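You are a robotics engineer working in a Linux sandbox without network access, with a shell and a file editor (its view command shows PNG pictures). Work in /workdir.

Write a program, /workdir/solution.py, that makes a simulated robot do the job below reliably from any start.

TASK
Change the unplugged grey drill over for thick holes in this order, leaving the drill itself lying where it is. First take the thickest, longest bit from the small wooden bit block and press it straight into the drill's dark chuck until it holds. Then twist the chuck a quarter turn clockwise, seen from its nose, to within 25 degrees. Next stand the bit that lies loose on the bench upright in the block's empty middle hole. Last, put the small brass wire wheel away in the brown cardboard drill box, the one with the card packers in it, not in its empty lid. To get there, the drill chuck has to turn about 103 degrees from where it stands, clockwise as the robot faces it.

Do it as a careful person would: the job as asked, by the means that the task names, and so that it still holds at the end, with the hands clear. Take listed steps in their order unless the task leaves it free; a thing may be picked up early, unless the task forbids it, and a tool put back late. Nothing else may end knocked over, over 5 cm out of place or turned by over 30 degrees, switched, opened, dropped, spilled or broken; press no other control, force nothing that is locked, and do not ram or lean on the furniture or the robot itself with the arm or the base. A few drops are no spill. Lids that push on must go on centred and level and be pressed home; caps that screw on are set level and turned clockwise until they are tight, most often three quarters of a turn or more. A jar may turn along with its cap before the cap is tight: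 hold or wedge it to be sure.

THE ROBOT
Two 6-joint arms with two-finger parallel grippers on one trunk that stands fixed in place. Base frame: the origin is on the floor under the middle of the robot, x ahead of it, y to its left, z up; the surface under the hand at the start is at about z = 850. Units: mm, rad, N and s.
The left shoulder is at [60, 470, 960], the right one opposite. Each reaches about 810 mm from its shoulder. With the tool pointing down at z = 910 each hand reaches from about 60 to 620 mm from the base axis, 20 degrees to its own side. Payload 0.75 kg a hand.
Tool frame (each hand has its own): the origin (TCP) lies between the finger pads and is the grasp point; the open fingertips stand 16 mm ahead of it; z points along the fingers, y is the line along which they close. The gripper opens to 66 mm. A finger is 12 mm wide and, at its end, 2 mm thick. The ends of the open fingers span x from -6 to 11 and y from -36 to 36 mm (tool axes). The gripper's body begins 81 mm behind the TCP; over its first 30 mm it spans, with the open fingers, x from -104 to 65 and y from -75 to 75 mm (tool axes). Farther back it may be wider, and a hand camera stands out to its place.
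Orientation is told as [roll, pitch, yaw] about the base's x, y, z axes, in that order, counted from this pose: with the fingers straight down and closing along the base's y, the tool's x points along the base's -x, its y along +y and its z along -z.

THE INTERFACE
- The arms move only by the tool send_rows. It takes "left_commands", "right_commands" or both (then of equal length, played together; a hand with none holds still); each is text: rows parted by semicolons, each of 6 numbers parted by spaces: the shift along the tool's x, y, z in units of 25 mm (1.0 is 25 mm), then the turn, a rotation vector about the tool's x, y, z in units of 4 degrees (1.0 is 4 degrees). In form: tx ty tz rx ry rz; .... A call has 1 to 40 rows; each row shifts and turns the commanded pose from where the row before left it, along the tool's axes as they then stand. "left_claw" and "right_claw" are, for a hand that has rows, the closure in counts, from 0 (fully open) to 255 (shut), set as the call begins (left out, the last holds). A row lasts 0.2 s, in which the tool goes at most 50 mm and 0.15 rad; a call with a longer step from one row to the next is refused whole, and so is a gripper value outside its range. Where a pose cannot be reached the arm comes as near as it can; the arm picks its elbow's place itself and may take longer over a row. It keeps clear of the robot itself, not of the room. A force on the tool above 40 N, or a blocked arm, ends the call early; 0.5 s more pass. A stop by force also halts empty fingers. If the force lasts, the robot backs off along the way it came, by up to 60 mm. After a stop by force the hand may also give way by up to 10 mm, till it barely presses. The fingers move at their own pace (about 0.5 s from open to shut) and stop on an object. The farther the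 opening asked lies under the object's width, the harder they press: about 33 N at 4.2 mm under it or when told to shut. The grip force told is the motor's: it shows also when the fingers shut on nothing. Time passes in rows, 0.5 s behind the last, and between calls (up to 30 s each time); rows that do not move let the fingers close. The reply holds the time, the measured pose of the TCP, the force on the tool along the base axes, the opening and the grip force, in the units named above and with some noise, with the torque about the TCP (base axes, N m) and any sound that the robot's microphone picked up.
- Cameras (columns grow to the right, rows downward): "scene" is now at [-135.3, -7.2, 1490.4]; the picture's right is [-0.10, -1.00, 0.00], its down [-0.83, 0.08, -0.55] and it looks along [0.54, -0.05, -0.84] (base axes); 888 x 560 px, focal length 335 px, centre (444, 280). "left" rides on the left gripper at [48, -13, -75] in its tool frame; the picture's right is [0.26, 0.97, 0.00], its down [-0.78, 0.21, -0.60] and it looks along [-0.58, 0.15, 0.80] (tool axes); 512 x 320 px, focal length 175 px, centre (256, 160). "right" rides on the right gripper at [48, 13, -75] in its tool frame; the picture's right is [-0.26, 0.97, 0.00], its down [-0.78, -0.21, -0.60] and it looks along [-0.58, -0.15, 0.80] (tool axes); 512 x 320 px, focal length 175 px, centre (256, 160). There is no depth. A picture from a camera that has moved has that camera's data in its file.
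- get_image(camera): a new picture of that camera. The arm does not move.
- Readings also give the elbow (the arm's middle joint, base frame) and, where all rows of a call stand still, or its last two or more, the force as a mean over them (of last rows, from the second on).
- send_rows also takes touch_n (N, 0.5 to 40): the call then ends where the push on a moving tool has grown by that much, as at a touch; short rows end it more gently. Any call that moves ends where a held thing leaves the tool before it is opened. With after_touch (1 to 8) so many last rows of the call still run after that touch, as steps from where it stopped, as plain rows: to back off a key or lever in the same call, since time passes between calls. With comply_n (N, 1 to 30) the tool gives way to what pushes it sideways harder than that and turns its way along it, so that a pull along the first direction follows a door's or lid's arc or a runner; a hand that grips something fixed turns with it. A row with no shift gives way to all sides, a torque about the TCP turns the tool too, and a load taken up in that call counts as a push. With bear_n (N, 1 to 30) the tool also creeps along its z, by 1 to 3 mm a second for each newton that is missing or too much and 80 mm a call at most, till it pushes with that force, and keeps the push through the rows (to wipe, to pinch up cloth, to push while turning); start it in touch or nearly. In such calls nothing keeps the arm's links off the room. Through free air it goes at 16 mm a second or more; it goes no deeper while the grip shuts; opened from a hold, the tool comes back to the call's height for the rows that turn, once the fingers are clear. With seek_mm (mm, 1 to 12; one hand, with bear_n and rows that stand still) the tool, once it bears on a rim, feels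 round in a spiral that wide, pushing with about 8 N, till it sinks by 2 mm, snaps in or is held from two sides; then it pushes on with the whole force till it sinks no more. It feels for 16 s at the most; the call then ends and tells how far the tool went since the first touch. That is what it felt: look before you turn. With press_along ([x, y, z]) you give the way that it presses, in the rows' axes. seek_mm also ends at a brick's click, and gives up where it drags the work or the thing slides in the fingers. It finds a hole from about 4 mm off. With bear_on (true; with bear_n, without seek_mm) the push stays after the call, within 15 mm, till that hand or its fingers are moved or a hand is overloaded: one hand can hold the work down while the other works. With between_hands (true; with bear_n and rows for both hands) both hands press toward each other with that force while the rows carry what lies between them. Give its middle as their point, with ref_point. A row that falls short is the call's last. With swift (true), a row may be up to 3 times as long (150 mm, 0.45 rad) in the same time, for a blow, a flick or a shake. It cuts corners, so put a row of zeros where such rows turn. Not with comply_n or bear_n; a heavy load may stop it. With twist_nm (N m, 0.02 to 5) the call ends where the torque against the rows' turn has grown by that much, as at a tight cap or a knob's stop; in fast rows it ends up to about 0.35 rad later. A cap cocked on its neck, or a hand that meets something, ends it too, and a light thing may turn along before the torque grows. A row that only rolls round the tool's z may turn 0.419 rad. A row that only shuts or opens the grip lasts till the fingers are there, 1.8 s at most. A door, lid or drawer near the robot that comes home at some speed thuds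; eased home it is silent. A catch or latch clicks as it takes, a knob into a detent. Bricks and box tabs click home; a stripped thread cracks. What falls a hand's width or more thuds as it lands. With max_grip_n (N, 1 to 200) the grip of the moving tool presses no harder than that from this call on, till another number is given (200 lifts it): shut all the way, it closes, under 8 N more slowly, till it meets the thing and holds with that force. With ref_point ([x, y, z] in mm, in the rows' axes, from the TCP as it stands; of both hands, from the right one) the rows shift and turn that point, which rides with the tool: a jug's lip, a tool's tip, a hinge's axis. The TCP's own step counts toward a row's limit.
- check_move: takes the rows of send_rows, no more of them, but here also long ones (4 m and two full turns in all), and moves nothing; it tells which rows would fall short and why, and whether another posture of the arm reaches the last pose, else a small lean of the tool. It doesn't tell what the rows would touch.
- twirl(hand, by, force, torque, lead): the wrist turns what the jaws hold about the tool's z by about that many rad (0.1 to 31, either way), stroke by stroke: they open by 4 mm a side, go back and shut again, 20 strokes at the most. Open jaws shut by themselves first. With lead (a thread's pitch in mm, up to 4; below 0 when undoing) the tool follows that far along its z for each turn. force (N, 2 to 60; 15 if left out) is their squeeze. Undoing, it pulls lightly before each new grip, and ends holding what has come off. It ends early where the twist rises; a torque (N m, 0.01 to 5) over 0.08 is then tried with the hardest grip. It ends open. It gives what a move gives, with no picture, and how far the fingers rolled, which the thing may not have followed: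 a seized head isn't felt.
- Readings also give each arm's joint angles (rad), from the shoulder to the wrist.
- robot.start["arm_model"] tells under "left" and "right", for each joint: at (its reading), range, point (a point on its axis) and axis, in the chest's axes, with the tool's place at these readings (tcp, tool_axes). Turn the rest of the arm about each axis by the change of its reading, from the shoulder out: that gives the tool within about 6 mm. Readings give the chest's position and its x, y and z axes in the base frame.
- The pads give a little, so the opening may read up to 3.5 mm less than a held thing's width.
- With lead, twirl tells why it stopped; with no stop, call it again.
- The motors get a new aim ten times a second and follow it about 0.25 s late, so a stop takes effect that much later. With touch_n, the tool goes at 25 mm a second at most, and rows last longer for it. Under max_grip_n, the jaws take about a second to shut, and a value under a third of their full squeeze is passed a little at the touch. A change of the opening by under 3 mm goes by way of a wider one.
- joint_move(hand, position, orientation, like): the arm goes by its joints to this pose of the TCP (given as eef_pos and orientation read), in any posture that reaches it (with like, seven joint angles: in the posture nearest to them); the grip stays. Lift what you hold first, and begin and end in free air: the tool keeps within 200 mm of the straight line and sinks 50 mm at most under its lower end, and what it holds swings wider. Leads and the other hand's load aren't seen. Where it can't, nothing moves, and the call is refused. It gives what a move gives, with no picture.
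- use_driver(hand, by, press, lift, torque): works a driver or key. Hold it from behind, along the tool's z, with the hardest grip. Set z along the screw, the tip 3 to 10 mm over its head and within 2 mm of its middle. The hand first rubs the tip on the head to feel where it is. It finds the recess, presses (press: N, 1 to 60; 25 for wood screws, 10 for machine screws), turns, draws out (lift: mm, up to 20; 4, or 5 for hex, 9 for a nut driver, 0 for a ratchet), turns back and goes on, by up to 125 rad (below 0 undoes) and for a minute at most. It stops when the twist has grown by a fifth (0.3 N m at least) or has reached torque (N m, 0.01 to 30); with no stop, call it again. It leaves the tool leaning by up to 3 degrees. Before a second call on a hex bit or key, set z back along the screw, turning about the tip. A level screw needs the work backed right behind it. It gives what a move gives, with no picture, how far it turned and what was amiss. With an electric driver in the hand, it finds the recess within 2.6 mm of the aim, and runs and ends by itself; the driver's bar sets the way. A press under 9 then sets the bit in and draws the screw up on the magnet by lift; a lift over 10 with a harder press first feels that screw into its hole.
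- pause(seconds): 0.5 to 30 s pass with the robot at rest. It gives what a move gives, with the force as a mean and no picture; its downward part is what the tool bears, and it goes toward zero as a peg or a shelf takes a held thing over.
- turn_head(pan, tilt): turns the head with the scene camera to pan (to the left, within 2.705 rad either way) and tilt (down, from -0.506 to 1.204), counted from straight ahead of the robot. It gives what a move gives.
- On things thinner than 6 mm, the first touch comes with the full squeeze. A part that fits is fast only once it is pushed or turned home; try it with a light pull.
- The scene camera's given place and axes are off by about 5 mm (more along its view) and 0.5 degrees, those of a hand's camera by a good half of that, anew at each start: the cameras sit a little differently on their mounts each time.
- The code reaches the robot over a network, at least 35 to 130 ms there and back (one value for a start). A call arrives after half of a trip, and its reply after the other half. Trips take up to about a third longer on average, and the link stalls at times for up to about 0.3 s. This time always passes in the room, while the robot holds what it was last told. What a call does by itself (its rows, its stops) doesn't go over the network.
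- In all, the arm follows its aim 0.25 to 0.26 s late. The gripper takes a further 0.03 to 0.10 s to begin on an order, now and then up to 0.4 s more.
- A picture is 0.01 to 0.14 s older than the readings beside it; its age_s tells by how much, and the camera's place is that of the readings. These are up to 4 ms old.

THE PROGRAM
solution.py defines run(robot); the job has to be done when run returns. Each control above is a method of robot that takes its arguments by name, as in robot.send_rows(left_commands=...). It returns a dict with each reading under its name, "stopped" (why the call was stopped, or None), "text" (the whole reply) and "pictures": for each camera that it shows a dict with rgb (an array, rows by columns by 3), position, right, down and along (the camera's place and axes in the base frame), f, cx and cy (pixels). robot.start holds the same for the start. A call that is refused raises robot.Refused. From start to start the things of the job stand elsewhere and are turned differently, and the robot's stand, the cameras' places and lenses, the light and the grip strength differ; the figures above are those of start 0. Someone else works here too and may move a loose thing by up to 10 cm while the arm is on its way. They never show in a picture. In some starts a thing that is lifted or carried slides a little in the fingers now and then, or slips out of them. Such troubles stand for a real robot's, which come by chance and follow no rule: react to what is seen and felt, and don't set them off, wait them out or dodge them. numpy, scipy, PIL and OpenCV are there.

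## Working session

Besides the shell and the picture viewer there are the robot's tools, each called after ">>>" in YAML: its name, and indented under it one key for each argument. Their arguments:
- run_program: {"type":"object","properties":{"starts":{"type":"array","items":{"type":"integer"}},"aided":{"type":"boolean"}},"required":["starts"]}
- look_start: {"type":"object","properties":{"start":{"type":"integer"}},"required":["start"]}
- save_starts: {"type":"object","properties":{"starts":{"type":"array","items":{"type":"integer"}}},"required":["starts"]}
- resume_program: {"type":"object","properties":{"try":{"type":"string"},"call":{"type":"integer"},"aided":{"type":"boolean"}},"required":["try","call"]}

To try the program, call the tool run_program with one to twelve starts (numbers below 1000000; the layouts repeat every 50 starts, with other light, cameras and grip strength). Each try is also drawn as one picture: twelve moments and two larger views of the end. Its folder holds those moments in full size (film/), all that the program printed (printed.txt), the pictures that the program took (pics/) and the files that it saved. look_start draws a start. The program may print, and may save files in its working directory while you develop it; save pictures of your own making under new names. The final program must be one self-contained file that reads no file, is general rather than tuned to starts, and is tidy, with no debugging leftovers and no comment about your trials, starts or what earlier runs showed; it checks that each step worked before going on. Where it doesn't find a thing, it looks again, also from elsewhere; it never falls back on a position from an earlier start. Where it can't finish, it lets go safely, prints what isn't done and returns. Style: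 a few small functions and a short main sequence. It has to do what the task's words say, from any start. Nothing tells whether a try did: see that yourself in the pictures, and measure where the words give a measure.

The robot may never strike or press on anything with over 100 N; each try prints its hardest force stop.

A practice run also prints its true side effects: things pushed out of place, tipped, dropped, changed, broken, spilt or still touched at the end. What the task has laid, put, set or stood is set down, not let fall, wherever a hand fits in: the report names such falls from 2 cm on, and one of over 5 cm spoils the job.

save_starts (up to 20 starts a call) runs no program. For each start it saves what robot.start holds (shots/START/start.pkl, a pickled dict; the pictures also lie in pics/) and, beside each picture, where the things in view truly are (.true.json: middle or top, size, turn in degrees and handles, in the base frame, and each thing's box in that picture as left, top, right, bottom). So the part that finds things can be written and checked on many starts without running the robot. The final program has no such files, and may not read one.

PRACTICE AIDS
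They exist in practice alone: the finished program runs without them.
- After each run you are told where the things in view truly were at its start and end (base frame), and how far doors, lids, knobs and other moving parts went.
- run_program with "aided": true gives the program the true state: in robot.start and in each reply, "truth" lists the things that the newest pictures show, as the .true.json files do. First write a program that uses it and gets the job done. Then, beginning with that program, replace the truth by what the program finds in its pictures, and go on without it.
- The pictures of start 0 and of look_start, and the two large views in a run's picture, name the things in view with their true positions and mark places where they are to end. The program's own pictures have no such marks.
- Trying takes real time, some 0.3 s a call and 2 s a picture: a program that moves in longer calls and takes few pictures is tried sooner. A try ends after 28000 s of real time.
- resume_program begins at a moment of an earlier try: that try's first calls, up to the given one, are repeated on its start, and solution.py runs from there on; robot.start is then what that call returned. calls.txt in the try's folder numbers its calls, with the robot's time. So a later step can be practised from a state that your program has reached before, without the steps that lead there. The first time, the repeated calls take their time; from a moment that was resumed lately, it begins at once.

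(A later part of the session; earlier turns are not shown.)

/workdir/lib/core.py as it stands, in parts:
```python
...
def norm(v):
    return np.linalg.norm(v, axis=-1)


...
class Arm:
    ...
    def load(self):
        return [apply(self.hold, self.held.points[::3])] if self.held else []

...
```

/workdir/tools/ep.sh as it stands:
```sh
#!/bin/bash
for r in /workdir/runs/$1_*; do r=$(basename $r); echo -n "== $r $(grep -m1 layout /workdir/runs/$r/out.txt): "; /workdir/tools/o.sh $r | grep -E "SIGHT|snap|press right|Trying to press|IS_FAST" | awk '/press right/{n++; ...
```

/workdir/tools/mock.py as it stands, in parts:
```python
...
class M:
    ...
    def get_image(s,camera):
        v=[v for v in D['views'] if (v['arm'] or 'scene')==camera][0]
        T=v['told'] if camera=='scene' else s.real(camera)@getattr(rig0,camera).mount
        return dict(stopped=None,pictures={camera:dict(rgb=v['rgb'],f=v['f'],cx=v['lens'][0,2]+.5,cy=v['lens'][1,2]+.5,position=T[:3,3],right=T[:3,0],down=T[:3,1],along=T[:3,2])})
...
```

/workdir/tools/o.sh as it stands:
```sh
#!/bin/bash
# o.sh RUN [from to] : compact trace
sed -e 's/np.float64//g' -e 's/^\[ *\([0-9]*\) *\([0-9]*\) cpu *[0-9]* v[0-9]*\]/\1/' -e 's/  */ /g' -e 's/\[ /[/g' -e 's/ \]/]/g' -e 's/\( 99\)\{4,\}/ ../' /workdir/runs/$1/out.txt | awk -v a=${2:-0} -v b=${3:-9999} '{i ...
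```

View /workdir/view/a.png

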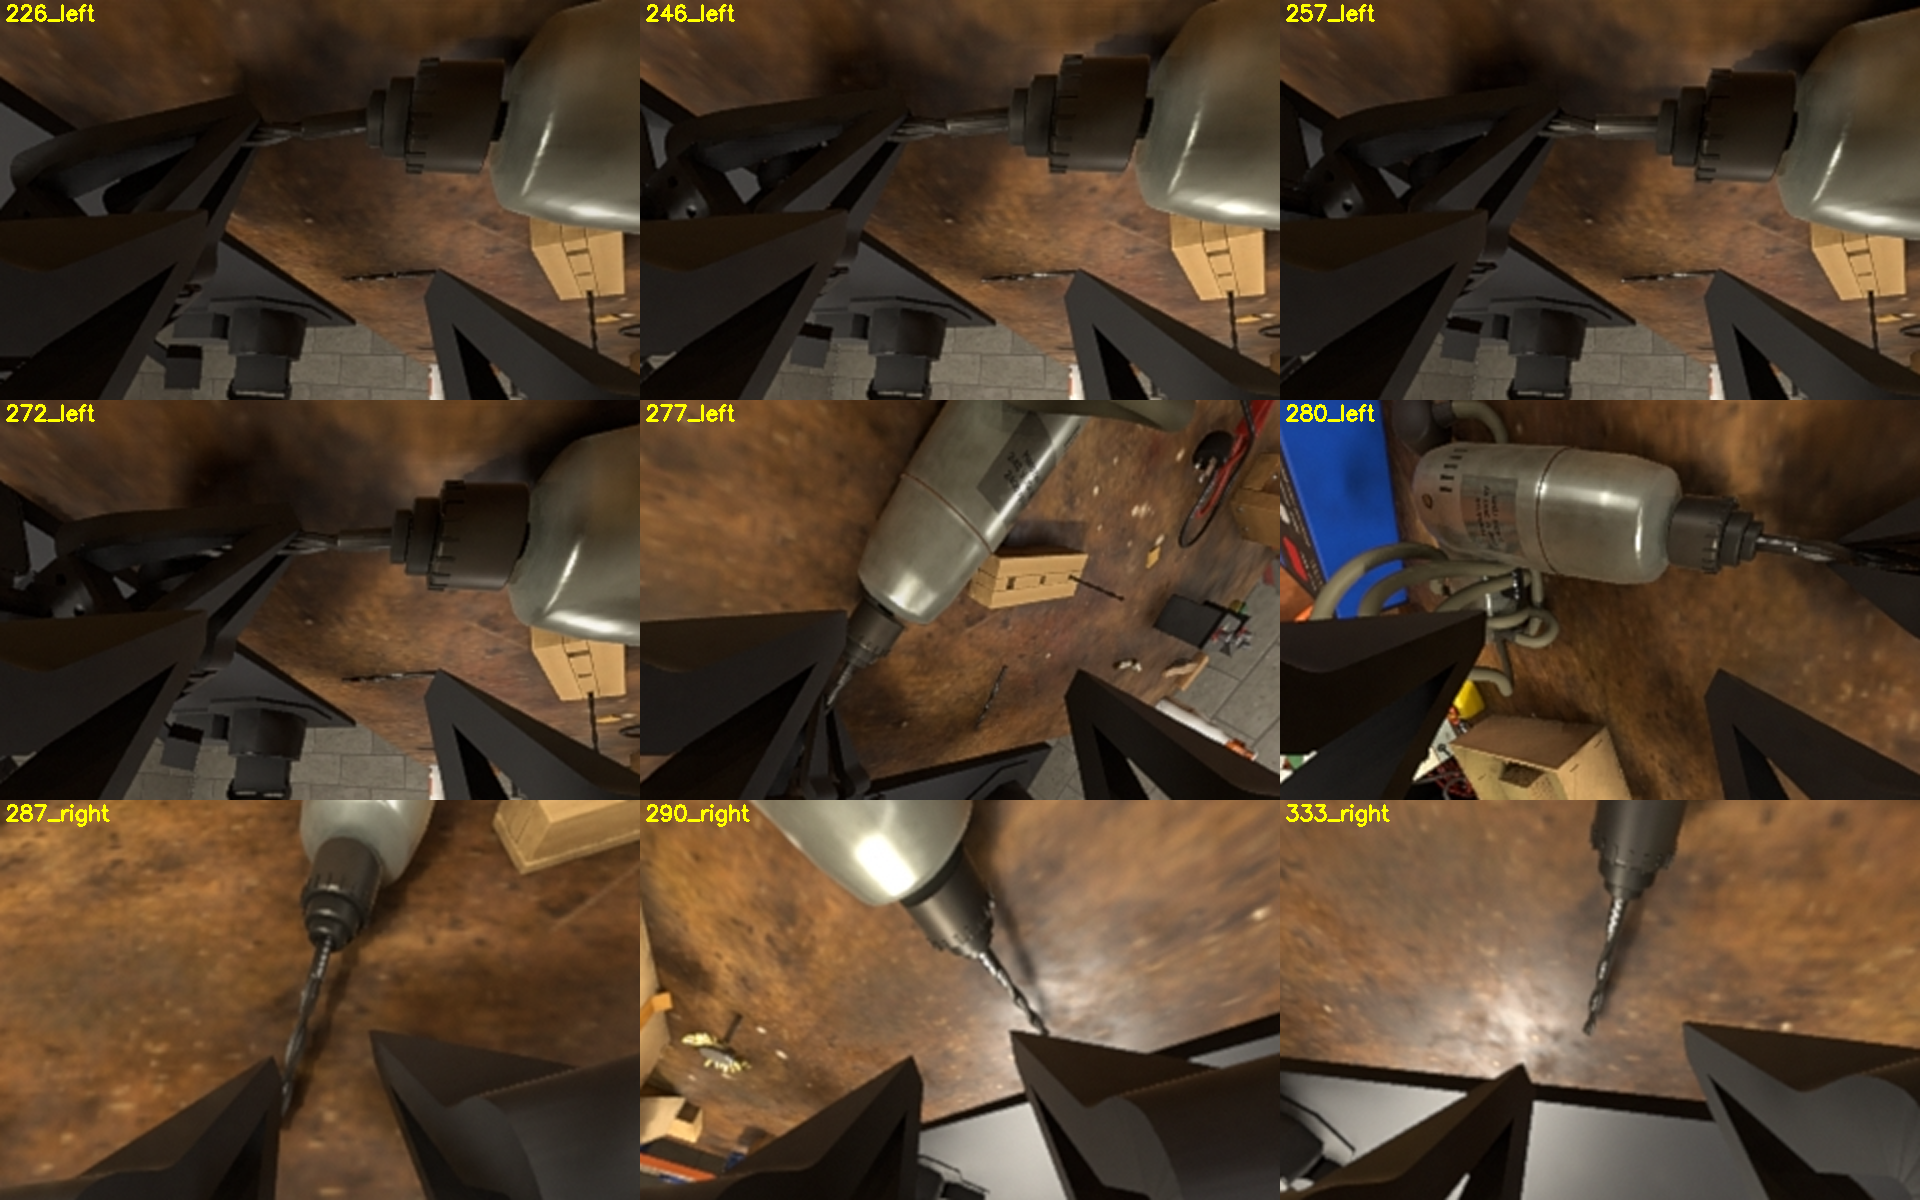

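```bash
cd /workdir; grep -H "IS_FAST" runs/*/out.txt | sed 's/runs\///; s/\/out.txt//' | cut -c1-150; grep -l "DEAF=([0-9]" runs/*/solution.py; cat exp/restore.py; cat exp/e19.py; cat exp/e18.py; cat lib/rec.py
```

```text
032_start104:[ 167   244 cpu  45 v52] IS_FAST True [ 2.02  0.36 11.92]
032_start116:[ 206   271 cpu  43 v50] IS_FAST False [  0.93  -0.68 -19.29]
038_start72:[ 114   200 cpu  46 v32] IS_FAST False [ -2.58  -3.1  -11.4 ]
038_start72:[ 177   285 cpu  57 v46] IS_FAST False [ -0.16  10.64 -10.21]
038_start72:[ 323   442 cpu  78 v76] IS_FAST False [ -2.91  -0.11 -19.64]
038_start72:[ 484   616 cpu 112 v106] IS_FAST False [ -7.41   1.02 -21.83]
039_start66:[ 132   209 cpu  41 v38] IS_FAST False [ -3.28  11.07 -16.34]
043_start245:[ 135   222 cpu  42 v42] IS_FAST False [ -2.32  -1.33 -10.12]
043_start245:[ 205   290 cpu  50 v70] IS_FAST False [-7.38 19.69  1.7 ]
runs/032_start104/solution.py
runs/032_start107/solution.py
runs/032_start116/solution.py
runs/032_start122/solution.py
runs/032_start135/solution.py
runs/032_start148/solution.py


def restore(rec,run,call):
    import pickle
    D=pickle.load(open(f'/workdir/runs/{run}/log.pkl','rb'));rec.start=D['start'];room=Room(rec)
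    _,arms,nv,errors=[s for s in D['states'] if s[0]==call][0]
    for d in D['views'][:nv]:
        T=d['told'];v=View(dict(rgb=d['rgb'],f=d['f'],cx=d['lens'][0,2]+.5,cy=d['lens'][1,2]+.5,position=T[:3,3],right=T[:3,0],down=T[:3,1],along=T[:3,2]),getattr(room,d['arm']) if d['arm'] else None,room.arms)
        v.hands=dict(zip(room.arms,d['hands']));v.matches=d['matches'];room.views.append(v)
        if v.arm is None:room.before=v
    room.reference=room.views[0];room.reference_grain=room.reference.grain()
    room.errors=errors;room.assume(errors)
    room.bare=np.concatenate([v.hit(v.matches[0]) for v in room.views[:15] if v.matches]);room.front=np.percentile(room.bare[:,0],.3)-20
    P={p.name:p for p in(DRILL,BLOCK,THICK_BIT,LOOSE_BIT,WHEEL,BOX)};P['chuck']=DRILL;hold=None
    for f in D['extra']['fits']:
        if f['call']<=call and f['part'] in P:
            if f['result'][2,3]>500:room.places[P[f['part']]]=f['result']
            else:hold=P[f['part']],f['result']
    room.home=home=[f for f in D["extra"]["fits"] if f["part"]=="drill"][0]["result"]
    A=room.views;room.views=A[:20];now=room.places[DRILL];room.places[DRILL]=home;room.map_clutter();room.map_cord();room.views=A;room.places[DRILL]=now
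    before=[s for s in D['states'] if s[0]==call-1][-1][1]
    for a,(q,aim,w),old in zip(room.arms,arms,before):
        a.q,a.width=q,w
        a.aim=old[1] if D['log'][call-1][0]=='send_rows' else aim
        for n,k,r in D['log'][:call][::-1]:
            if n=='joint_move' and k['hand']==a.name:
                a.aim=a.read_joints(pose(Rotation.from_euler('xyz',k['orientation']).as_matrix()@a.FINGERS_DOWN,k['position']));break
            if n=='send_rows' and a.name+'_commands' in k:
                i=[x is r for _,_,x in D['log']].index(True);a.aim=[s for s in D['states'] if s[0]==i][-1][1][room.arms.index(a)][1];break
        a.command=a.read_chain(a.aim)[2]
    if hold and room.right.width<9:
        room.right.held,room.right.hold=hold;room.places.pop(hold[0],None)
    room.call('pause',seconds=.5)
    return room
def dr(rec):
    T=rec.truth;d=T['electric drill']
    return '%d,%d,%d y%d t%d|%d,%d c%d g%.0f'%(*d['centre'],d['yaw'],d['tilt'],*T['drill chuck nose']['centre'][:2],T['drill chuck']['now'],T['drill trigger']['now'])


def restore(rec,run,call):
    import pickle
    D=pickle.load(open(f'/workdir/runs/{run}/log.pkl','rb'));rec.start=D['start'];room=Room(rec)
    _,arms,nv,errors=[s for s in D['states'] if s[0]==call][0]
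    for d in D['views'][:nv]:
        T=d['told'];v=View(dict(rgb=d['rgb'],f=d['f'],cx=d['lens'][0,2]+.5,cy=d['lens'][1,2]+.5,position=T[:3,3],right=T[:3,0],down=T[:3,1],along=T[:3,2]),getattr(room,d['arm']) if d['arm'] else None,room.arms)
        v.hands=dict(zip(room.arms,d['hands']));v.matches=d['matches'];room.views.append(v)
        if v.arm is None:room.before=v
    room.reference=room.views[0];room.reference_grain=room.reference.grain()
    room.errors=errors;room.assume(errors)
    room.bare=np.concatenate([v.hit(v.matches[0]) for v in room.views[:15] if v.matches]);room.front=np.percentile(room.bare[:,0],.3)-20
    P={p.name:p for p in(DRILL,BLOCK,THICK_BIT,LOOSE_BIT,WHEEL,BOX)};P['chuck']=DRILL;hold=None
    for f in D['extra']['fits']:
        if f['call']<=call and f['part'] in P:
            if f['result'][2,3]>500:room.places[P[f['part']]]=f['result']
            else:hold=P[f['part']],f['result']
    room.home=home=[f for f in D["extra"]["fits"] if f["part"]=="drill"][0]["result"]
    A=room.views;room.views=A[:20];now=room.places[DRILL];room.places[DRILL]=home;room.map_clutter();room.map_cord();room.views=A;room.places[DRILL]=now
    before=[s for s in D['states'] if s[0]==call-1][-1][1]
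    for a,(q,aim,w),old in zip(room.arms,arms,before):
        a.q,a.width=q,w
        a.aim=old[1] if D['log'][call-1][0]=='send_rows' else aim
        for n,k,r in D['log'][:call][::-1]:
            if n=='joint_move' and k['hand']==a.name:
                a.aim=a.read_joints(pose(Rotation.from_euler('xyz',k['orientation']).as_matrix()@a.FINGERS_DOWN,k['position']));break
            if n=='send_rows' and a.name+'_commands' in k:
                i=[x is r for _,_,x in D['log']].index(True);a.aim=[s for s in D['states'] if s[0]==i][-1][1][room.arms.index(a)][1];break
        a.command=a.read_chain(a.aim)[2]
    if hold and room.right.width<9:
        room.right.held,room.right.hold=hold;room.places.pop(hold[0],None)
    room.call('pause',seconds=.5)
    return room
def dr(rec):
    T=rec.truth;d=T['electric drill']
    return '%d,%d,%d y%d t%d|%d,%d c%d g%.0f'%(*d['centre'],d['yaw'],d['tilt'],*T['drill chuck nose']['centre'][:2],T['drill chuck']['now'],T['drill trigger']['now'])
def main(rec):
    room=restore(rec,'041_start195',236)
    attempt(box_wheel,room,3);attempt(clear_hands,room)
LIMIT=900
import time


VAR={
 'A':(0,[(3,0,9),(4.5,0,9),(5.5,1,9),(5.5,-1,9),(4.5,0,9)]),
 'B':(0,[(3,0,9),(3.5,2.2,9),(4,-2.2,9),(4.7,2.2,9),(5.4,-2.2,9),(5.4,1,9),(4.5,0,9)]),
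 'C':(0,[(1.5,0,18),(2.5,1.5,18),(4,-1.5,18),(5,1.5,18),(6,-1,18),(6,0,12),(5,0,6)]),
 'D':(90,[(1,0,18),(2.5,0,18),(4,0,18),(5,0,18),(5.5,0,18),(5.5,0,12),(4.5,0,6)]),
}
def episode(room,roll,side,steps):
    arm=room.right;spin=roll-side*DEG
    f0,_,l0=steps[0]
    arm.move(at_mouth(arm,ahead(room.places[DRILL],0,side*DEG),spin,-6,f0,l0),5)
    sight_mouth(room,4)
    chuck=room.places[DRILL];mouth=ahead(chuck,0,side*DEG)
    arm.settle(at_mouth(arm,mouth,spin,-1.5,f0,l0),arm.tip,.5,8)
    tr=[]
    for f,s,l in steps:
        p=apply(inv(chuck)@arm.tool(),arm.tip);tr.append('%.1f %.1f %.1f'%tuple(p))
        if p[2]>3.5:break
        arm.press(at_mouth(arm,mouth,spin,min(p[2]+l/14+2.7,6),f,l,s*(p[2]<1.2)),arm.tip,.4*chuck[:3,2])
    else: tr.append('%.1f %.1f %.1f'%tuple(apply(inv(chuck)@arm.tool(),arm.tip)))
    r=sight_mouth(room);m=(inv(chuck)@room.places[DRILL])[:3,3]
    return ' | '.join(tr),r,m
def main(rec):
    from rec import layout
    k=layout(rec);print("layout",k);t0=time.time()
    room=Room(rec);arm=room.right
    attempt(look_round,room);take_thick_bit(room)
    def setup():
        room.locate(DRILL, room.left, 240)
        if room.home is None: room.home = room.places[DRILL]
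        keep_drill_in_place(room, room.left)
        room.park(room.left)
        stops = (-20, 6, 9), (3, 5, 9), (CHUCK_DEPTH,)
        _, way, roll = room.choose([((roll - 0.5) ** 2, arm, [at_mouth(arm, room.places[DRILL], roll, *stop) for stop in stops], roll) for roll in np.arange(0, 50, 5) * DEG])
        room.travel(arm, way[0]);gauge(room, 1);sight_mouth(room,4)
        return roll
    roll=setup();names=list(VAR)
    for i in range(N):
        if time.time()-t0>SPAN:break
        v=names[(i+k)%len(names)]
        try:
            tr,r,m=episode(room,roll,*VAR[v]);print('EP',v,int(r[2]>2.3),tr,'=>',r.round(1),m.round(1))
            if 'snap' in room.sounds:break
            arm.move(shifted(arm.tool(),-(5+max(r[2],0))*room.places[DRILL][:3,2]),3)
            if norm((footprint(room.home)-footprint(room.places[DRILL]))[:3,3])>30:raise Trouble('astray')
        except Trouble as e:
            print('TROUBLE',v,e);arm.draw_out(20);arm.move(shifted(arm.tool(),30*Z));roll=setup()
N,SPAN,LIMIT=24,1000,1400
"""Dev only: records every call and the views."""
import pickle,time,sys,traceback,numpy as np
np.set_printoptions(precision=2,suppress=True,linewidth=200)
class Rec:
    def __init__(s,robot):
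        s._r=robot;s.start=robot.start;s.Refused=robot.Refused;s.log=[];s.truth={};s.t=0;s._note(robot.start);s.rig=None;s.states=[];s.truth0=None
    def _note(s,r):
        for t in r.get('truth') or []: s.truth[t['name']+('_top' if 'top' in t else '')]=t
        s.t=r.get('time',s.t)
    def __getattr__(s,n):
        def f(**k):
            if s.rig: s.states.append((len(s.log),[(a.q.copy(),a.aim.copy(),a.width) for a in (s.rig.left,s.rig.right)],len(s.rig.views),s.rig.errors.copy()))
            try: r=getattr(s._r,n)(**k)
            except s.Refused as e: print('   [refused %s: %s]'%(n,e));raise
            s._note(r);s.last=r
            s.log.append((n,k,{a:b for a,b in r.items() if a!='pictures'}))
            if r.get('stopped'):print('   [call %d %s stopped: %s]'%(len(s.log),n,r['stopped']))
            for a in r:
                if 'sound' in a or 'heard' in a: print('   [call %d %s: %s]'%(len(s.log),a,r[a]))
            return r
        return f
def dump(rec,rig,extra=None):
    V=[dict(rgb=v.rgb,pose=v.pose,told=v.told,f=v.f,lens=v.lens,arm=v.arm.name if v.arm else None,tag=getattr(v,'tag',None),matches=v.matches,width=getattr(v,'width',None),hands=list(v.hands.values())) for v in rig.views] if rig else []
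    pickle.dump(dict(start=rec.start,log=rec.log,views=V,errors=rig.errors if rig else None,truth=rec.truth,truth0=rec.truth0,extra=extra,states=rec.states),open('log.pkl','wb'))
def layout(rec):
    L=pickle.load(open('/workdir/lib/layouts.pkl','rb'))
    return int(np.argmin([sum(np.linalg.norm(np.subtract(T[n]['centre'],rec.truth[n]['centre'])) for n in('drill bit block','wire wheel','electric drill') if n in T and n in rec.truth)+1e3*sum(n not in T and n in rec.truth for n in('drill bit block','wire wheel')) for T in L]))
```

```bash
cd /workdir; python3 - <<'EOF'
import glob,pickle,collections
c=collections.Counter()
for f in sorted(glob.glob('runs/04[134]*/log.pkl')):
    D=pickle.load(open(f,'rb'))
    for n,k,r in D['log']:
        if 'heard' in r: c[n,r['heard']]+=1
print(c)
EOF
cat > solution.py <<'EOF'
import numpy as np
def run(robot):
    T={}
    for cam in ('left','right','scene'):
        r=robot.get_image(camera=cam)
        for t in r['truth']: T[t['name']]=t
    for n in ('thick drill bit','drill chuck','drill chuck nose','electric drill'): print(T.get(n))
    print(np.linalg.norm(np.subtract(T['thick drill bit']['centre'],T['drill chuck']['centre'])))
    print(robot.start['text'][:600])
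EOF
```

```text
Counter({('joint_move', 'snap'): 19, ('send_rows', 'thud'): 1, ('send_rows', 'click'): 1, ('joint_move', 'click'): 1})
```

>>> resume_program:
  try: "045_start324"
  call: 244
  aided: true

```text
start 324: the program ran to its end; ended at 331 s after 3 calls; force stops 0; side effects: bit tipped; picture: runs/046_start324/film.png
truly, at the start (base frame, mm): drill chuck nose middle [355.0, -66.0, 874.0], turned 92.0 degrees; drill chuck middle [374.0, -73.0, 877.0], turned to 12.8 degrees (shut 0.0, open 360.0); medium drill bit middle [316.0, -280.0, 853.0], turned -90.0 degrees; bit block slot top [462.0, -232.0, 857.0], turned 106.0 degrees; wire wheel middle [451.0, 176.0, 874.0], turned -57.0 degrees; cardboard drill box top [619.0, 210.0, 853.0], turned -85.0 degrees; thick drill bit middle [450.0, -192.0, 911.0], turned 106.0 degrees; thin drill bit middle [474.0, -272.0, 899.0], turned 106.0 degrees; drill bit block middle [462.0, -232.0, 865.0], turned 106.0 degrees; electric drill middle [485.0, -79.0, 892.0], turned -21.0 degrees; drill trigger middle [518.0, -78.0, 896.0], slid to -0.0 (shut 0.0, open 7.0); grey drill cord middle [547.0, -80.0, 911.0]; drill plug middle [567.0, -214.0, 872.0], turned -102.0 degrees; cardboard drill box middle [619.0, 210.0, 887.0], turned -85.0 degrees
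truly, at the end (base frame, mm): drill chuck nose middle [382.0, -70.0, 874.0], turned 82.0 degrees; drill chuck middle [401.0, -76.0, 876.0], turned to 26.0 degrees (shut 0.0, open 360.0); medium drill bit middle [316.0, -280.0, 853.0], turned -90.0 degrees; bit block slot top [462.0, -232.0, 857.0], turned 106.0 degrees; wire wheel middle [451.0, 176.0, 874.0], turned -57.0 degrees; cardboard drill box top [619.0, 210.0, 853.0], turned -85.0 degrees; thick drill bit middle [323.0, -51.0, 854.0], turned -104.0 degrees; electric drill middle [513.0, -74.0, 888.0], turned -17.0 degrees; drill bit block middle [462.0, -232.0, 865.0], turned 106.0 degrees; drill trigger middle [546.0, -71.0, 892.0], slid to -0.0 (shut 0.0, open 7.0); thin drill bit middle [473.0, -272.0, 899.0], turned 106.0 degrees; grey drill cord middle [568.0, -71.0, 906.0]; timber batten middle [300.0, 720.0, 870.0], turned -88.0 degrees; drill plug middle [588.0, -217.0, 872.0], turned -95.0 degrees; cardboard box lid middle [598.0, 465.0, 926.0], turned -85.0 degrees; marked pine block middle [490.0, 700.0, 867.0], turned -86.0 degrees
truly, parts that move: drill chuck turns from 0 (shut) to 360 (open) degrees: 12.8 at the start, 8.1 to 26 on the way, 26 at the end; drill trigger slides from 0 (shut) to 7 (open) mm: -0 at the start, -0 to 1.3 on the way, -0 at the end; blue charger black clamp lever turns from 0 (shut) to 28 (open) degrees: -0 at the start, -0 to -0 on the way, -0 at the end; multimeter dial turns from 0 (shut) to 180 (open) degrees: 0 at the start, 0 to 0 on the way, 0 at the end
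{'name': 'thick drill bit', 'centre': [323.0, -51.0, 854.0], 'size': [8.0, 8.0, 106.0], 'yaw': -104.0, 'tilt': 90, 'foot_top_z': [848.0, 859.0]}
{'name': 'drill chuck', 'centre': [401.0, -76.0, 876.0], 'moves': 'turns', 'axis': [-0.95, 0.3, -0.11], 'pivot': [403.0, -77.0, 876.0], 'now': 26.0, 'shut_open': [0.0, 360.0]}
{'name': 'drill chuck nose', 'centre': [382.0, -70.0, 874.0], 'size': [25.0, 25.0, 14.0], 'yaw': 82.0, 'tilt': 96, 'foot_top_z': [856.0, 892.0]}
{'name': 'electric drill', 'centre': [513.0, -74.0, 888.0], 'size': [180.0, 138.0, 67.0], 'yaw': -17.0, 'tilt': 6, 'foot_top_z': [844.0, 933.0]}
84.81155581640984
time: 331.0
left_eef_pos: [250.0, 456.1, 1075.9]
left_orientation: [0.079, -0.052, -0.01]
left_force: [7.8, -3.0, 2.8]
left_mean force: [6.54, -2.45, 2.61]
left_ft_torque: [0.05, -0.25, 0.02]
left_width: 66.1
left_grip_force: 0.1
left_joint angles: [0.164, -0.586, 0.0, 2.051, -0.086, 1.639, 0.147]
left_elbow: [-54.7, 488.7, 1244.2]
right_eef_pos: [278.8, -69.5, 931.0]
right_orientation: [0.291, 0.836, -2.742]
right_force: [-1.6, -9.6, 1.5]
right_mean force: [-0.97, -10.11, 1.72]
right_ft_torque: [0.14, -0.01, 0.19]
right_width: 27.6
right_grip_force: 0.0
right_joint angles: [1.408, 0.328, 0.0,
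```

```bash
cd /workdir; cp /tmp/sol_045.py solution.py; cat runs/030_start104/printed.txt; grep -n "heard\|sounds" runs/030_start104/solution.py; sed -n '/^def press_home/,/^def chuck_grip/p' runs/030_start104/solution.py; ls -d runs/031*; grep -h "heard" runs/*/out.txt | sed 's/call [0-9]*//' | sort | uniq -c; python3 - <<'EOF'
import glob,pickle,collections
c=collections.Counter()
for f in sorted(glob.glob('runs/0[23]*/log.pkl')):
    try: D=pickle.load(open(f,'rb'))
    except Exception as e: continue
    for n,k,r in D['log']:
        if 'heard' in r: c[n,r['heard']]+=1
print(c)
print([ (n,sorted(r)) for n,k,r in D['log'] if n=='get_image'][0])
EOF
```

```text
Trying to press the thick bit into the chuck: the thick bit does not go home in the chuck
Trying to press the thick bit into the chuck: the drill is no longer where it was
Trying to press the thick bit into the chuck: the drill is no longer where it was
Trying to press the thick bit into the chuck: the thick bit does not go home in the chuck
Trying to press the thick bit into the chuck: the drill is no longer where it was
Trying to press the thick bit into the chuck: the right arm was stopped (stopped in row 5 (right hand): the held thing left the tool; the commanded pose is now the measured one)
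Trying to press the thick bit into the chuck: the drill is no longer where it was
Trying to press the thick bit into the chuck: the drill is no longer where it was
Trying to get the hands clear: the right arm was stopped (stopped in row 6 (right hand): the held thing left the tool; the commanded pose is now the measured one)
Not done: press the thick bit into the chuck; twist the chuck a quarter turn; stand the loose bit in the block's middle hole; put the wire wheel in the drill box
421:        self.robot, self.sounds = robot, ""
428:        """Works a control, and notes the readings and sounds in its reply."""
436:        self.sounds += reply.get("heard", "")
1124:    while "snap" not in room.sounds:
1143:    room.sounds = ""
def press_home(room, roll, depth):
    """Straightens the bit and presses it in, ever harder till it snaps, unless the drill gives way."""
    arm, start = room.right, room.places[DRILL]
    lean, force = 9, 1
    while "snap" not in room.sounds:
        chuck, lean = room.places[DRILL], max(lean - 3, 0)
        if force > 20 or not 1.5 < depth < CHUCK_DEPTH + 5 or (inv(start) @ chuck)[2, 3] > 6:
            raise Trouble("the thick bit does not go home in the chuck")
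        arm.press(at_mouth(arm, chuck, roll, depth + 2, lean=lean), arm.tip, force * chuck[:3, 2])
        before, depth = depth, sight_mouth(room)[2]
        force += 1 if depth < before + 0.7 and not lean else 0.2


def insert_thick_bit(room):
    """Brings the bit in the right hand home in the chuck and lets go."""
    arm = room.right
    room.locate(DRILL, room.left, 240)
    room.park(room.left)
    stops = (-20, 6, 9), (3, 5, 9), (CHUCK_DEPTH,)
    _, way, roll = room.choose([((roll - 0.5) ** 2, arm, [at_mouth(arm, room.places[DRILL], roll, *stop) for stop in stops], roll)
                                for roll in np.arange(0, 50, 5) * DEG])
    room.travel(arm, way[0])
    gauge(room, 1)
    room.sounds = ""
    press_home(room, roll, find_mouth(room, roll))
    room.seated.add(THICK_BIT)
    arm.grip(28)
    room.park(room.left)
    arm.withdraw()


def chuck_grip(drill, roll, lean, camera):
runs/031_start104
     13    [ heard: click]
     63    [ heard: snap]
      2    [ heard: thud, thud, thud, thud]
      1    [ heard: thud, thud, thud]
      8    [ heard: thud]
Counter({('joint_move', 'snap'): 29, ('send_rows', 'snap'): 9, ('send_rows', 'thud'): 7, ('send_rows', 'click'): 4, ('pause', 'snap'): 4, ('pause', 'click'): 4, ('joint_move', 'click'): 3, ('send_rows', 'thud, thud, thud'): 1, ('pause', 'thud, thud, thud, thud'): 1, ('send_rows', 'thud, thud, thud, thud'): 1})
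('get_image', ['stopped', 'taken', 'text', 'truth'])
```

```bash
cd /workdir; cat runs/031_start104/printed.txt | cut -c1-400 | head -20; wc -l runs/031_start104/solution.py; tail -20 runs/031_start104/solution.py; python3 - <<'EOF'
import glob,pickle,collections
for f in sorted(glob.glob('runs/0[23]*/log.pkl')):
    try: D=pickle.load(open(f,'rb'))
    except Exception as e: continue
    L=D['log']
    for i,(n,k,r) in enumerate(L):
        if 'heard' in r and n=='pause': print(f[5:20],[(x[0],x[2].get('time',x[2].get('taken'))) for x in L[i-2:i+1]],r['heard'])
        if n=='get_image' and ('snap' in r['text'] or 'heard' in r['text'] or 'click' in r['text']): print('IMG',r['text'])
print([r['text'] for n,k,r in L if n=='get_image'][0][:400])
EOF
```

```text
start 243.7 [375.3, -20.2, 880.1] [0.7, 15.8, -6.1] None [[422.0, -11.0, 884.0], [375.0, -8.0, 884.0]]
['stopped', 'text', 'time', 'left_eef_pos', 'left_orientation', 'left_force', 'left_ft_torque', 'left_width', 'left_grip_force', 'left_joint angles', 'left_elbow', 'right_eef_pos', 'right_orientation', 'right_force', 'right_ft_torque', 'right_width', 'right_grip_force', 'right_joint angles', 'right_elbow', 'chest position', 'chest axes', 'head pan, tilt', 'taken', 'truth', 'pictures', 'arm_model']
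pause 245.3 [375.3, -20.5, 880.2] [0.7, 14.3, -6.6] None [[423.0, -11.0, 884.0], [375.0, -9.0, 884.0]]
pause 247.0 [375.5, -20.7, 880.3] [0.2, 13.6, -6.0] None [[423.0, -12.0, 884.0], [375.0, -9.0, 884.0]]
pull 247.8 [375.5, -21.1, 880.3] [6.1, 18.9, -6.4] None [[423.0, -12.0, 884.0], [375.0, -9.0, 884.0]]
pull 248.7 [375.5, -23.4, 880.3] [8.6, 19.6, -6.7] None [[423.0, -13.0, 884.0], [375.0, -12.0, 884.0]]
pull 249.5 [375.1, -26.0, 880.3] [11.3, 19.0, -7.6] None [[422.0, -15.0, 884.0], [375.0, -14.0, 884.0]]
pull 250.3 [374.3, -28.2, 880.3] [13.3, 19.3, -9.0] None [[422.0, -17.0, 884.0], [374.0, -16.0, 884.0]]
pull 251.1 [371.3, -29.5, 880.4] [13.5, 18.7, -8.2] None [[419.0, -18.0, 884.0], [371.0, -18.0, 884.0]]
pull 252.0 [368.0, -30.1, 880.5] [13.8, 17.1, -9.2] None [[416.0, -19.0, 884.0], [368.0, -18.0, 884.0]]
11 runs/031_start104/solution.py
import numpy as np
from scipy.spatial.transform import Rotation
def run(robot):
    def show(n,r):
        T={t['name']:t for t in r.get('truth') or []}
        print(n,r.get('time'),r.get('right_eef_pos'),r.get('right_force'),r.get('heard'),[T[k]['centre'] for k in('drill chuck nose','thick drill bit') if k in T]);return r
    show('start',robot.start);print(list(robot.start),robot.start['text'][:300])
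    for i in range(2): r=show('pause',robot.pause(seconds=1))
    A=Rotation.from_euler('xyz',r['right_orientation']).as_matrix()@np.diag([-1.,1,-1])
    d=A.T@[-4,0,0]/25
    for i in range(6): show('pull',robot.send_rows(right_commands='%f %f %f 0 0 0'%tuple(d)))
021_start4/log. [('get_image', ''), ('send_rows', 201.8), ('pause', 202.8)] snap
023_start2/log. [('get_image', ''), ('send_rows', 492.4), ('pause', 493.5)] thud, thud, thud, thud
025_start15/log [('get_image', ''), ('joint_move', 285.9), ('pause', 287.0)] snap
027_start65/log [('get_image', ''), ('joint_move', 230.4), ('pause', 231.4)] snap
032_start122/lo [('joint_move', 198.7), ('joint_move', 199.4), ('pause', 200.5)] click
032_start122/lo [('pause', 200.5), ('get_image', ''), ('pause', 202.2)] click
033_start107/lo [('pause', 317.9), ('send_rows', 319.3), ('pause', 320.3)] click
038_start72/log [('send_rows', 265.8), ('send_rows', 266.8), ('pause', 267.9)] click
038_start98/log [('get_image', ''), ('joint_move', 241.8), ('pause', 242.9)] snap
taken
```

```bash
cd /workdir; cat tools/depths.py | head -30; for r in 043_start245 044_start250 044_start269 044_start297 044_start259; do echo == $r; tools/o.sh $r | grep -E "SIGHT|press right|snap|Trying|IS_FAST" | sed -e 's/press right//; s/drill //; s/electric//; s/gap \[[^]]*\]//' | cut -c1-125 | head -64 | awk '{printf "%s%s", $0, (/SIGHT/?"\n":" || ")}' | sed 's/.*|| \([^|]*|| [^|]*\)$/\1/' | cut -c1-210; done
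```

```text
"""depths.py RUN... : true depth of the thick bit over the calls (by distance to the nose), with the drill's x shift"""
import sys,pickle,numpy as np
for run in sys.argv[1:]:
    D=pickle.load(open(f'/workdir/runs/{run}/log.pkl','rb'));line=[];last=None;n0=None
    for i,(n,k,r) in enumerate(D['log']):
        T={t['name']:t for t in r.get('truth') or []}
        if all(x in T for x in('drill chuck nose','thick drill bit','drill chuck')):
            a,c,b=(np.array(T[x]['centre']) for x in('drill chuck nose','drill chuck','thick drill bit'));n0=a if n0 is None else n0
            d=(60-np.linalg.norm(a-b)+80.5-np.linalg.norm(c-b))/2
            if d>5 and (last is None or abs(d-last[0])>.9 or np.abs(a-last[1]).max()>2 or r.get('heard')):line.append('%d:%.1f(%d,%d)'%(i+1,d,*(a-n0)[:2]));last=d,a
            if d<0 and last is not None:line.append('out');last=None
        if 'snap' in str(r.get('heard')):line.append('SNAP');break
    print(run,' '.join(line)[:400])
== 043_start245
108 SIGHT -20.0 [355 -66 874] 92.0 96  [485 -79 892] -21.0 9 trig -0.0
111 SIGHT -7.2 [355 -66 874] 92.0 96  [485 -79 892] -21.0 9 trig -0.0
117  [0. -0. 0.] at [355.9 -63.7 875.2]  F [-1.4, 6.9, -4.9] thick [304 -45 877] 66.0 86 || 119 SIGHT 2.9 [356 -65 874] 93.0 96  [486 -77 892] -21.0 9 trig -0.0
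120  [1. -0. 0.] at [357.1 -63.6 877.3]  F [0.1, 2.1, 4.2] thick [305 -46 878] 66.0 85 || 122 SIGHT 2.8 [358 -64 874] 96.0 96  [488 -75 892] -20.0 9 trig -0.0
123  [1. -0. 0.] at [359.6 -63.9 874.5]  F [-0.7, -3.3, 4.5] thick [307 -47 875] 70.0 89 || 125 SIGHT 3.2 [360 -65 874] 105.0 96  [490 -69 892] -18.0 9 trig -0.0
126  [1. -0. 0.] at [359.8 -63.4 874.1]  F [-1.0, 3.3, 3.5] thick [306 -48 871] 75.0 92 || 128 SIGHT -1.1 [364 -66 874] 109.0 96  [494 -60 892] -13.0 9 trig 1.1
Trying to press the thick bit into the chuck: the thick bit does not go home in the chuck || 153 SIGHT -24.8 [364 -65 874] 107.0 97  [494 -59 891] -13.0 8 trig 1.8
156 SIGHT -6.5 [364 -65 874] 107.0 97  [494 -59 891] -13.0 8 trig 1.8
164  [0. -0. 0.] at [364.5 -64.1 873.]  F [-2.7, -0.9, -8.1] thick [311 -52 876] 74.0 87 || 166 SIGHT -1.7 [370 -64 874] 117.0 96  [499 -49 892] -9.0 10 trig 2.2
170 SIGHT -9.4 [373 -59 875] 115.0 96  [502 -42 892] -8.0 9 trig -0.0
178  [0. -0. 0.] at [374.3 -60. 875.6]  F [-5.0, -12.8, 3.3] thick [320 -52 877] 79.0 88 || 180 SIGHT 5.1 [376 -46 874] 95.0 96  [506 -40 891] -13.0 8 trig -0.0
181  [1. -0. 0.] at [380.4 -53. 871.8]  F [-4.0, -18.6, 2.3] thick [327 -40 871] 75.0 90 || 183 SIGHT 11.0 [377 -37 874] 108.0 96  [507 -37 889] -15.0 7 trig -0.0
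184  [1. -0. 0.] at [384.1 -44.2 871.]  F [-6.9, -18.1, 2.2] thick [331 -31 869] 76.0 92 || 186 SIGHT 12.8 [379 -28 875] 135.0 96  [509 -29 890] -16.0 7 trig -0.0
187  [1. -0. 0.] at [387.1 -33.1 871.]  F [-7.8, -17.8, 1.8] thick [334 -19 868] 76.0 93 || 189 SIGHT 12.3 [382 -17 875] -169.0 96  [512 -18 890] -16.0 8 trig -0.0
190  [2. -1. 0.] at [389.9 -22.1 871.4]  F [-10.1, -17.4, 2.6] thick [336 -10 868] 78.0 93 || 192 SIGHT 12.7 [385 -6 875] -149.0 96  [515 -8 891] -16.0 8 trig -0.0
193  [3. -1. 0.] at [394. -12. 871.5]  F [-10.3, -20.1, 1.8] thick [341 1 868] 77.0 93 || 195 SIGHT 14.6 [389 4 875] -141.0 96  [519 4 890] -16.0 8 trig -0.0
Trying to press the thick bit into the chuck: the is no longer where it was || 243 SIGHT -18.2 [374 -68 876] -135.0 94  [505 -68 890] -16.0 8 trig -0.0
246 SIGHT -7.4 [374 -68 876] -135.0 94  [505 -68 890] -16.0 8 trig -0.0
250  [0. -0. 0.] at [376.2 -66. 877.5]  F [1.6, 8.4, -7.6] thick [323 -52 882] 70.0 85 || 252 SIGHT 2.4 [377 -67 878] -120.0 93  [508 -60 891] -12.0 10 trig -0.0
253  [1. -0. 0.] at [377.7 -66.4 876.4]  F [3.7, 15.4, -3.3] thick [324 -55 878] 76.0 88 || 255 SIGHT 3.1 [378 -67 877] -118.0 94  [508 -51 890] -8.0 9 trig 2.1
256  [1. -0. 0.] at [378.9 -66.2 874.8]  F [1.4, 13.0, -3.1] thick [324 -59 874] 82.0 91 || 258 SIGHT 2.5 [380 -66 875] -116.0 95  [506 -30 890] 0.0 8 trig 7.0
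259  [1. -0. 0.] at [380.6 -65.1 873.7]  F [1.3, 13.9, -2.7] thick [325 -62 870] 89.0 94 || 261 SIGHT 2.1 [383 -65 874] 172.0 96  [501 -7 884] 10.0 9 trig -0.0
262  [2. -0. 0.] at [381.8 -64.1 874.1]  F [-3.0, 12.3, -6.1] thick [326 -63 871] 90.0 94 || 264 SIGHT 2.9 [383 -64 875] 173.0 96  [501 -8 884] 10.0 8 trig -0.0
265  [3. 0. 0.] at [382.6 -63.9 874.4]  F [-3.4, 13.1, -5.3] thick [327 -65 871] 92.0 93 || 267 SIGHT 3.7 [383 -64 875] 174.0 96  [501 -8 884] 10.0 8 trig -0.0
268  [3. 0. 0.] at [384.1 -63.8 874.9]  F [-2.3, 12.7, -6.0] thick [329 -68 871] 96.0 94 || 270 SIGHT 4.8 [383 -64 875] 174.0 96  [501 -8 884] 10.0 8 trig -0.0
271  [3. 0. 0.] at [386.4 -63.7 874.9]  F [0.6, 14.3, -7.5] thick [331 -70 870] 99.0 95 || 273 SIGHT 7.5 [383 -64 875] 179.0 96  [501 -8 884] 10.0 8 trig -0.0
274  [3. 1. 0.] at [389.4 -64.2 876.1]  F [3.2, 15.1, -8.3] thick [335 -74 871] 104.0 95 || 276 SIGHT 10.4 [383 -65 875] -179.0 96  [501 -8 884] 10.0 8 trig -0.0
277  [3. 1. 0.] at [391.1 -64.2 875.2]  F [-3.9, 7.8, -8.3] thick [337 -74 870] 104.0 96 || 279 SIGHT 11.4 [383 -66 875] -179.0 96  [501 -8 884] 10.0 8 trig -0.0
Trying to stand the loose bit in the block's middle hole: the right arm was stopped (stopped in row 1 (right hand): the force || 
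== 044_start250
86 SIGHT -10.9 [355 -66 874] 92.0 96  [485 -79 892] -21.0 9 trig -0.0
89 SIGHT -6.9 [355 -66 874] 92.0 96  [485 -79 892] -21.0 9 trig -0.0
93  [0. -0. 0.] at [356.7 -62.7 875.1]  F [0.3, 5.4, -6.6] thick [305 -45 877] 68.0 87 || 95 SIGHT 3.1 [358 -67 874] 96.0 96  [488 -73 892] -18.0 10 trig -0.0
96  [1. -0. 0.] at [359.1 -62.9 876.3]  F [2.3, 10.1, 1.5] thick [306 -47 876] 70.0 88 || 98 SIGHT 5.2 [358 -67 875] 96.0 96  [488 -73 893] -18.0 10 trig -0.0
99  [1. -0. 0.] at [359.8 -64. 876.9]  F [-0.8, 2.1, 3.7] thick [307 -48 875] 70.0 90 || 101 SIGHT 6.2 [358 -66 875] 96.0 96  [488 -73 892] -19.0 10 trig -0.0
102  [1. -0. 0.] at [363. -64.9 876.4]  F [1.1, 2.0, 4.4] thick [310 -49 872] 71.0 93 || 104 SIGHT 9.6 [358 -66 875] 95.0 96  [488 -73 892] -19.0 9 trig -0.0
105  [2. -1. 0.] at [366. -64.7 875.2]  F [-0.3, -1.7, 3.8] thick [313 -50 871] 71.0 95 || 107 SIGHT 12.5 [358 -66 875] 95.0 96  [488 -73 892] -19.0 9 trig -0.0
108  [2. -1. 0.] at [367.1 -65.4 875.7]  F [-5.4, -6.1, 2.3] thick [314 -51 871] 70.0 95 || 110 SIGHT 12.8 [359 -66 875] 94.0 96  [489 -74 892] -19.0 9 trig -0.0
== 044_start269
86 SIGHT -23.2 [355 -16 874] 92.0 96  [485 -29 892] -21.0 9 trig -0.0
89 SIGHT -7.5 [355 -16 874] 92.0 96  [485 -29 892] -21.0 9 trig -0.0
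102  [0. -0. 0.] at [351. -12.7 874.8]  F [-4.5, -8.0, 2.7] thick [302 6 877] -113.0 87 || 104 SIGHT -1.7 [358 -18 876] 100.0 95  [488 -25 894] -18.0 12 trig -0.0
108 SIGHT -5.9 [360 -14 874] 94.0 96  [490 -22 892] -19.0 9 trig -0.0
115  [0. -0. 0.] at [356.5 -12.7 874.7]  F [-4.7, -8.6, 1.0] thick [307 5 877] -113.0 86 || 117 SIGHT 3.1 [360 -14 874] 94.0 96  [490 -22 892] -19.0 9 trig -0.0
118  [1. -0. 0.] at [357.4 -12.1 873.9]  F [-1.8, 1.5, 4.4] thick [308 5 875] -111.0 89 || 120 SIGHT 3.9 [360 -13 874] 94.0 96  [490 -22 892] -19.0 9 trig -0.0
121  [1. -0. 0.] at [359.7 -13.1 873.8]  F [-1.6, -3.8, 4.1] thick [310 5 872] -108.0 93 || 123 SIGHT 6.5 [360 -13 874] 94.0 96  [490 -22 892] -19.0 9 trig -0.0
124  [1. -0. 0.] at [363. -15.5 875.6]  F [0.9, 3.1, 3.0] thick [314 2 871] -105.0 94 || 126 SIGHT 10.7 [360 -14 874] 94.0 96  [490 -22 892] -19.0 9 trig -0.0
127  [2. -1. 0.] at [364.3 -15.4 874.3]  F [-7.8, -13.4, 3.3] thick [315 2 869] -104.0 96 || 129 SIGHT 11.4 [360 -14 874] 94.0 96  [490 -22 892] -19.0 9 trig -0.0
== 044_start297
89 SIGHT -13.6 [356 -65 875] 91.0 96  [486 -80 892] -22.0 9 trig -0.0
92 SIGHT -6.3 [356 -65 875] 91.0 96  [486 -80 892] -22.0 9 trig -0.0
100  [0. -0. 0.] at [357.6 -64.5 874.7]  F [-0.1, 1.5, -8.4] thick [305 -45 877] -115.0 87 || 102 SIGHT 2.5 [358 -67 875] 95.0 96  [488 -76 892] -20.0 10 trig 0.8
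103  [1. -0. 0.] at [359.2 -64.6 876.6]  F [0.9, 7.4, 0.9] thick [306 -47 877] -113.0 87 || 105 SIGHT 4.0 [359 -66 875] 93.0 96  [489 -75 892] -20.0 9 trig 0.4
106  [1. -0. 0.] at [362. -65.4 874.6]  F [-1.4, -11.9, 4.6] thick [308 -48 872] -108.0 92 || 108 SIGHT 6.7 [359 -66 875] 93.0 96  [489 -75 891] -20.0 9 trig 0.1
109  [1. -0. 0.] at [366.4 -66.6 875.3]  F [1.6, 2.8, 3.7] thick [313 -49 871] -106.0 94 || 111 SIGHT 11.2 [359 -66 875] 92.0 96  [489 -75 891] -20.0 9 trig -0.0
112  [2. -1. 0.] at [368.4 -67. 875.1]  F [-2.0, 17.9, -7.6] thick [315 -51 870] -104.0 95 || 114 SIGHT 12.6 [359 -66 875] 88.0 96  [490 -74 890] -19.0 8 trig 0.1
Trying to stand the loose bit in the block's middle hole: the loose bit is no longer where it was || 
== 044_start259
87 SIGHT -20.9 [367 -69 883] 89.0 90  [494 -36 877] -1.0 11 trig -0.0
90 SIGHT -6.6 [367 -69 883] 89.0 90  [494 -36 877] -1.0 11 trig -0.0
103  [0. 0. 0.] at [363.9 -66.8 883.4]  F [-5.6, -7.4, -2.7] thick [308 -69 891] 95.0 81 || 105 SIGHT 0.1 [367 -69 884] 89.0 90  [494 -36 877] -1.0 11 trig -0.0
109 SIGHT -5.5 [367 -69 884] 89.0 90  [494 -36 877] -1.0 11 trig -0.0
120  [0. 0. 0.] at [367.3 -68.3 883.9]  F [-3.0, -2.5, -3.0] thick [311 -70 891] 95.0 82 || 122 SIGHT 3.7 [367 -69 884] 89.0 90  [494 -36 877] -1.0 11 trig -0.0
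123  [1. 0. 0.] at [369. -66.5 888.6]  F [-0.1, 0.4, 5.6] thick [312 -68 893] 95.0 79 || 125 SIGHT 4.6 [367 -67 884] 89.0 90  [494 -35 877] -1.0 11 trig -0.0
126  [1. -0. 0.] at [369.2 -64. 886.6]  F [-0.5, 1.4, 4.3] thick [312 -65 891] 93.0 81 || 128 SIGHT 5.3 [367 -65 884] 88.0 90  [495 -34 877] -2.0 11 trig -0.0
129  [1. -0. -0.] at [372. -63.5 884.9]  F [-1.0, -6.4, 3.0] thick [315 -63 886] 90.0 88 || 131 SIGHT 8.1 [367 -64 884] 88.0 90  [495 -34 877] -2.0 11 trig -0.0
132  [2. -0. -0.] at [374.7 -64. 883.7]  F [-3.7, -14.5, 2.9] thick [318 -63 884] 89.0 89 || 134 SIGHT 10.8 [367 -64 884] 88.0 90  [495 -34 877] -2.0 11 trig -0.0
135  [2. -0. -0.] at [377.5 -63.5 883.9]  F [-3.8, -8.0, 2.4] thick [320 -63 884] 89.0 90 || 137 SIGHT 13.6 [367 -64 884] 88.0 90  [495 -34 877] -2.0 11 trig -0.0
138  [2. -0. -0.] at [377.5 -63.2 883.3]  F [-9.3, -16.2, 3.8] thick [320 -63 884] 88.0 90 || 140 SIGHT 13.1 [368 -64 884] 88.0 90  [496 -34 877] -2.0 11 trig -0.0
```

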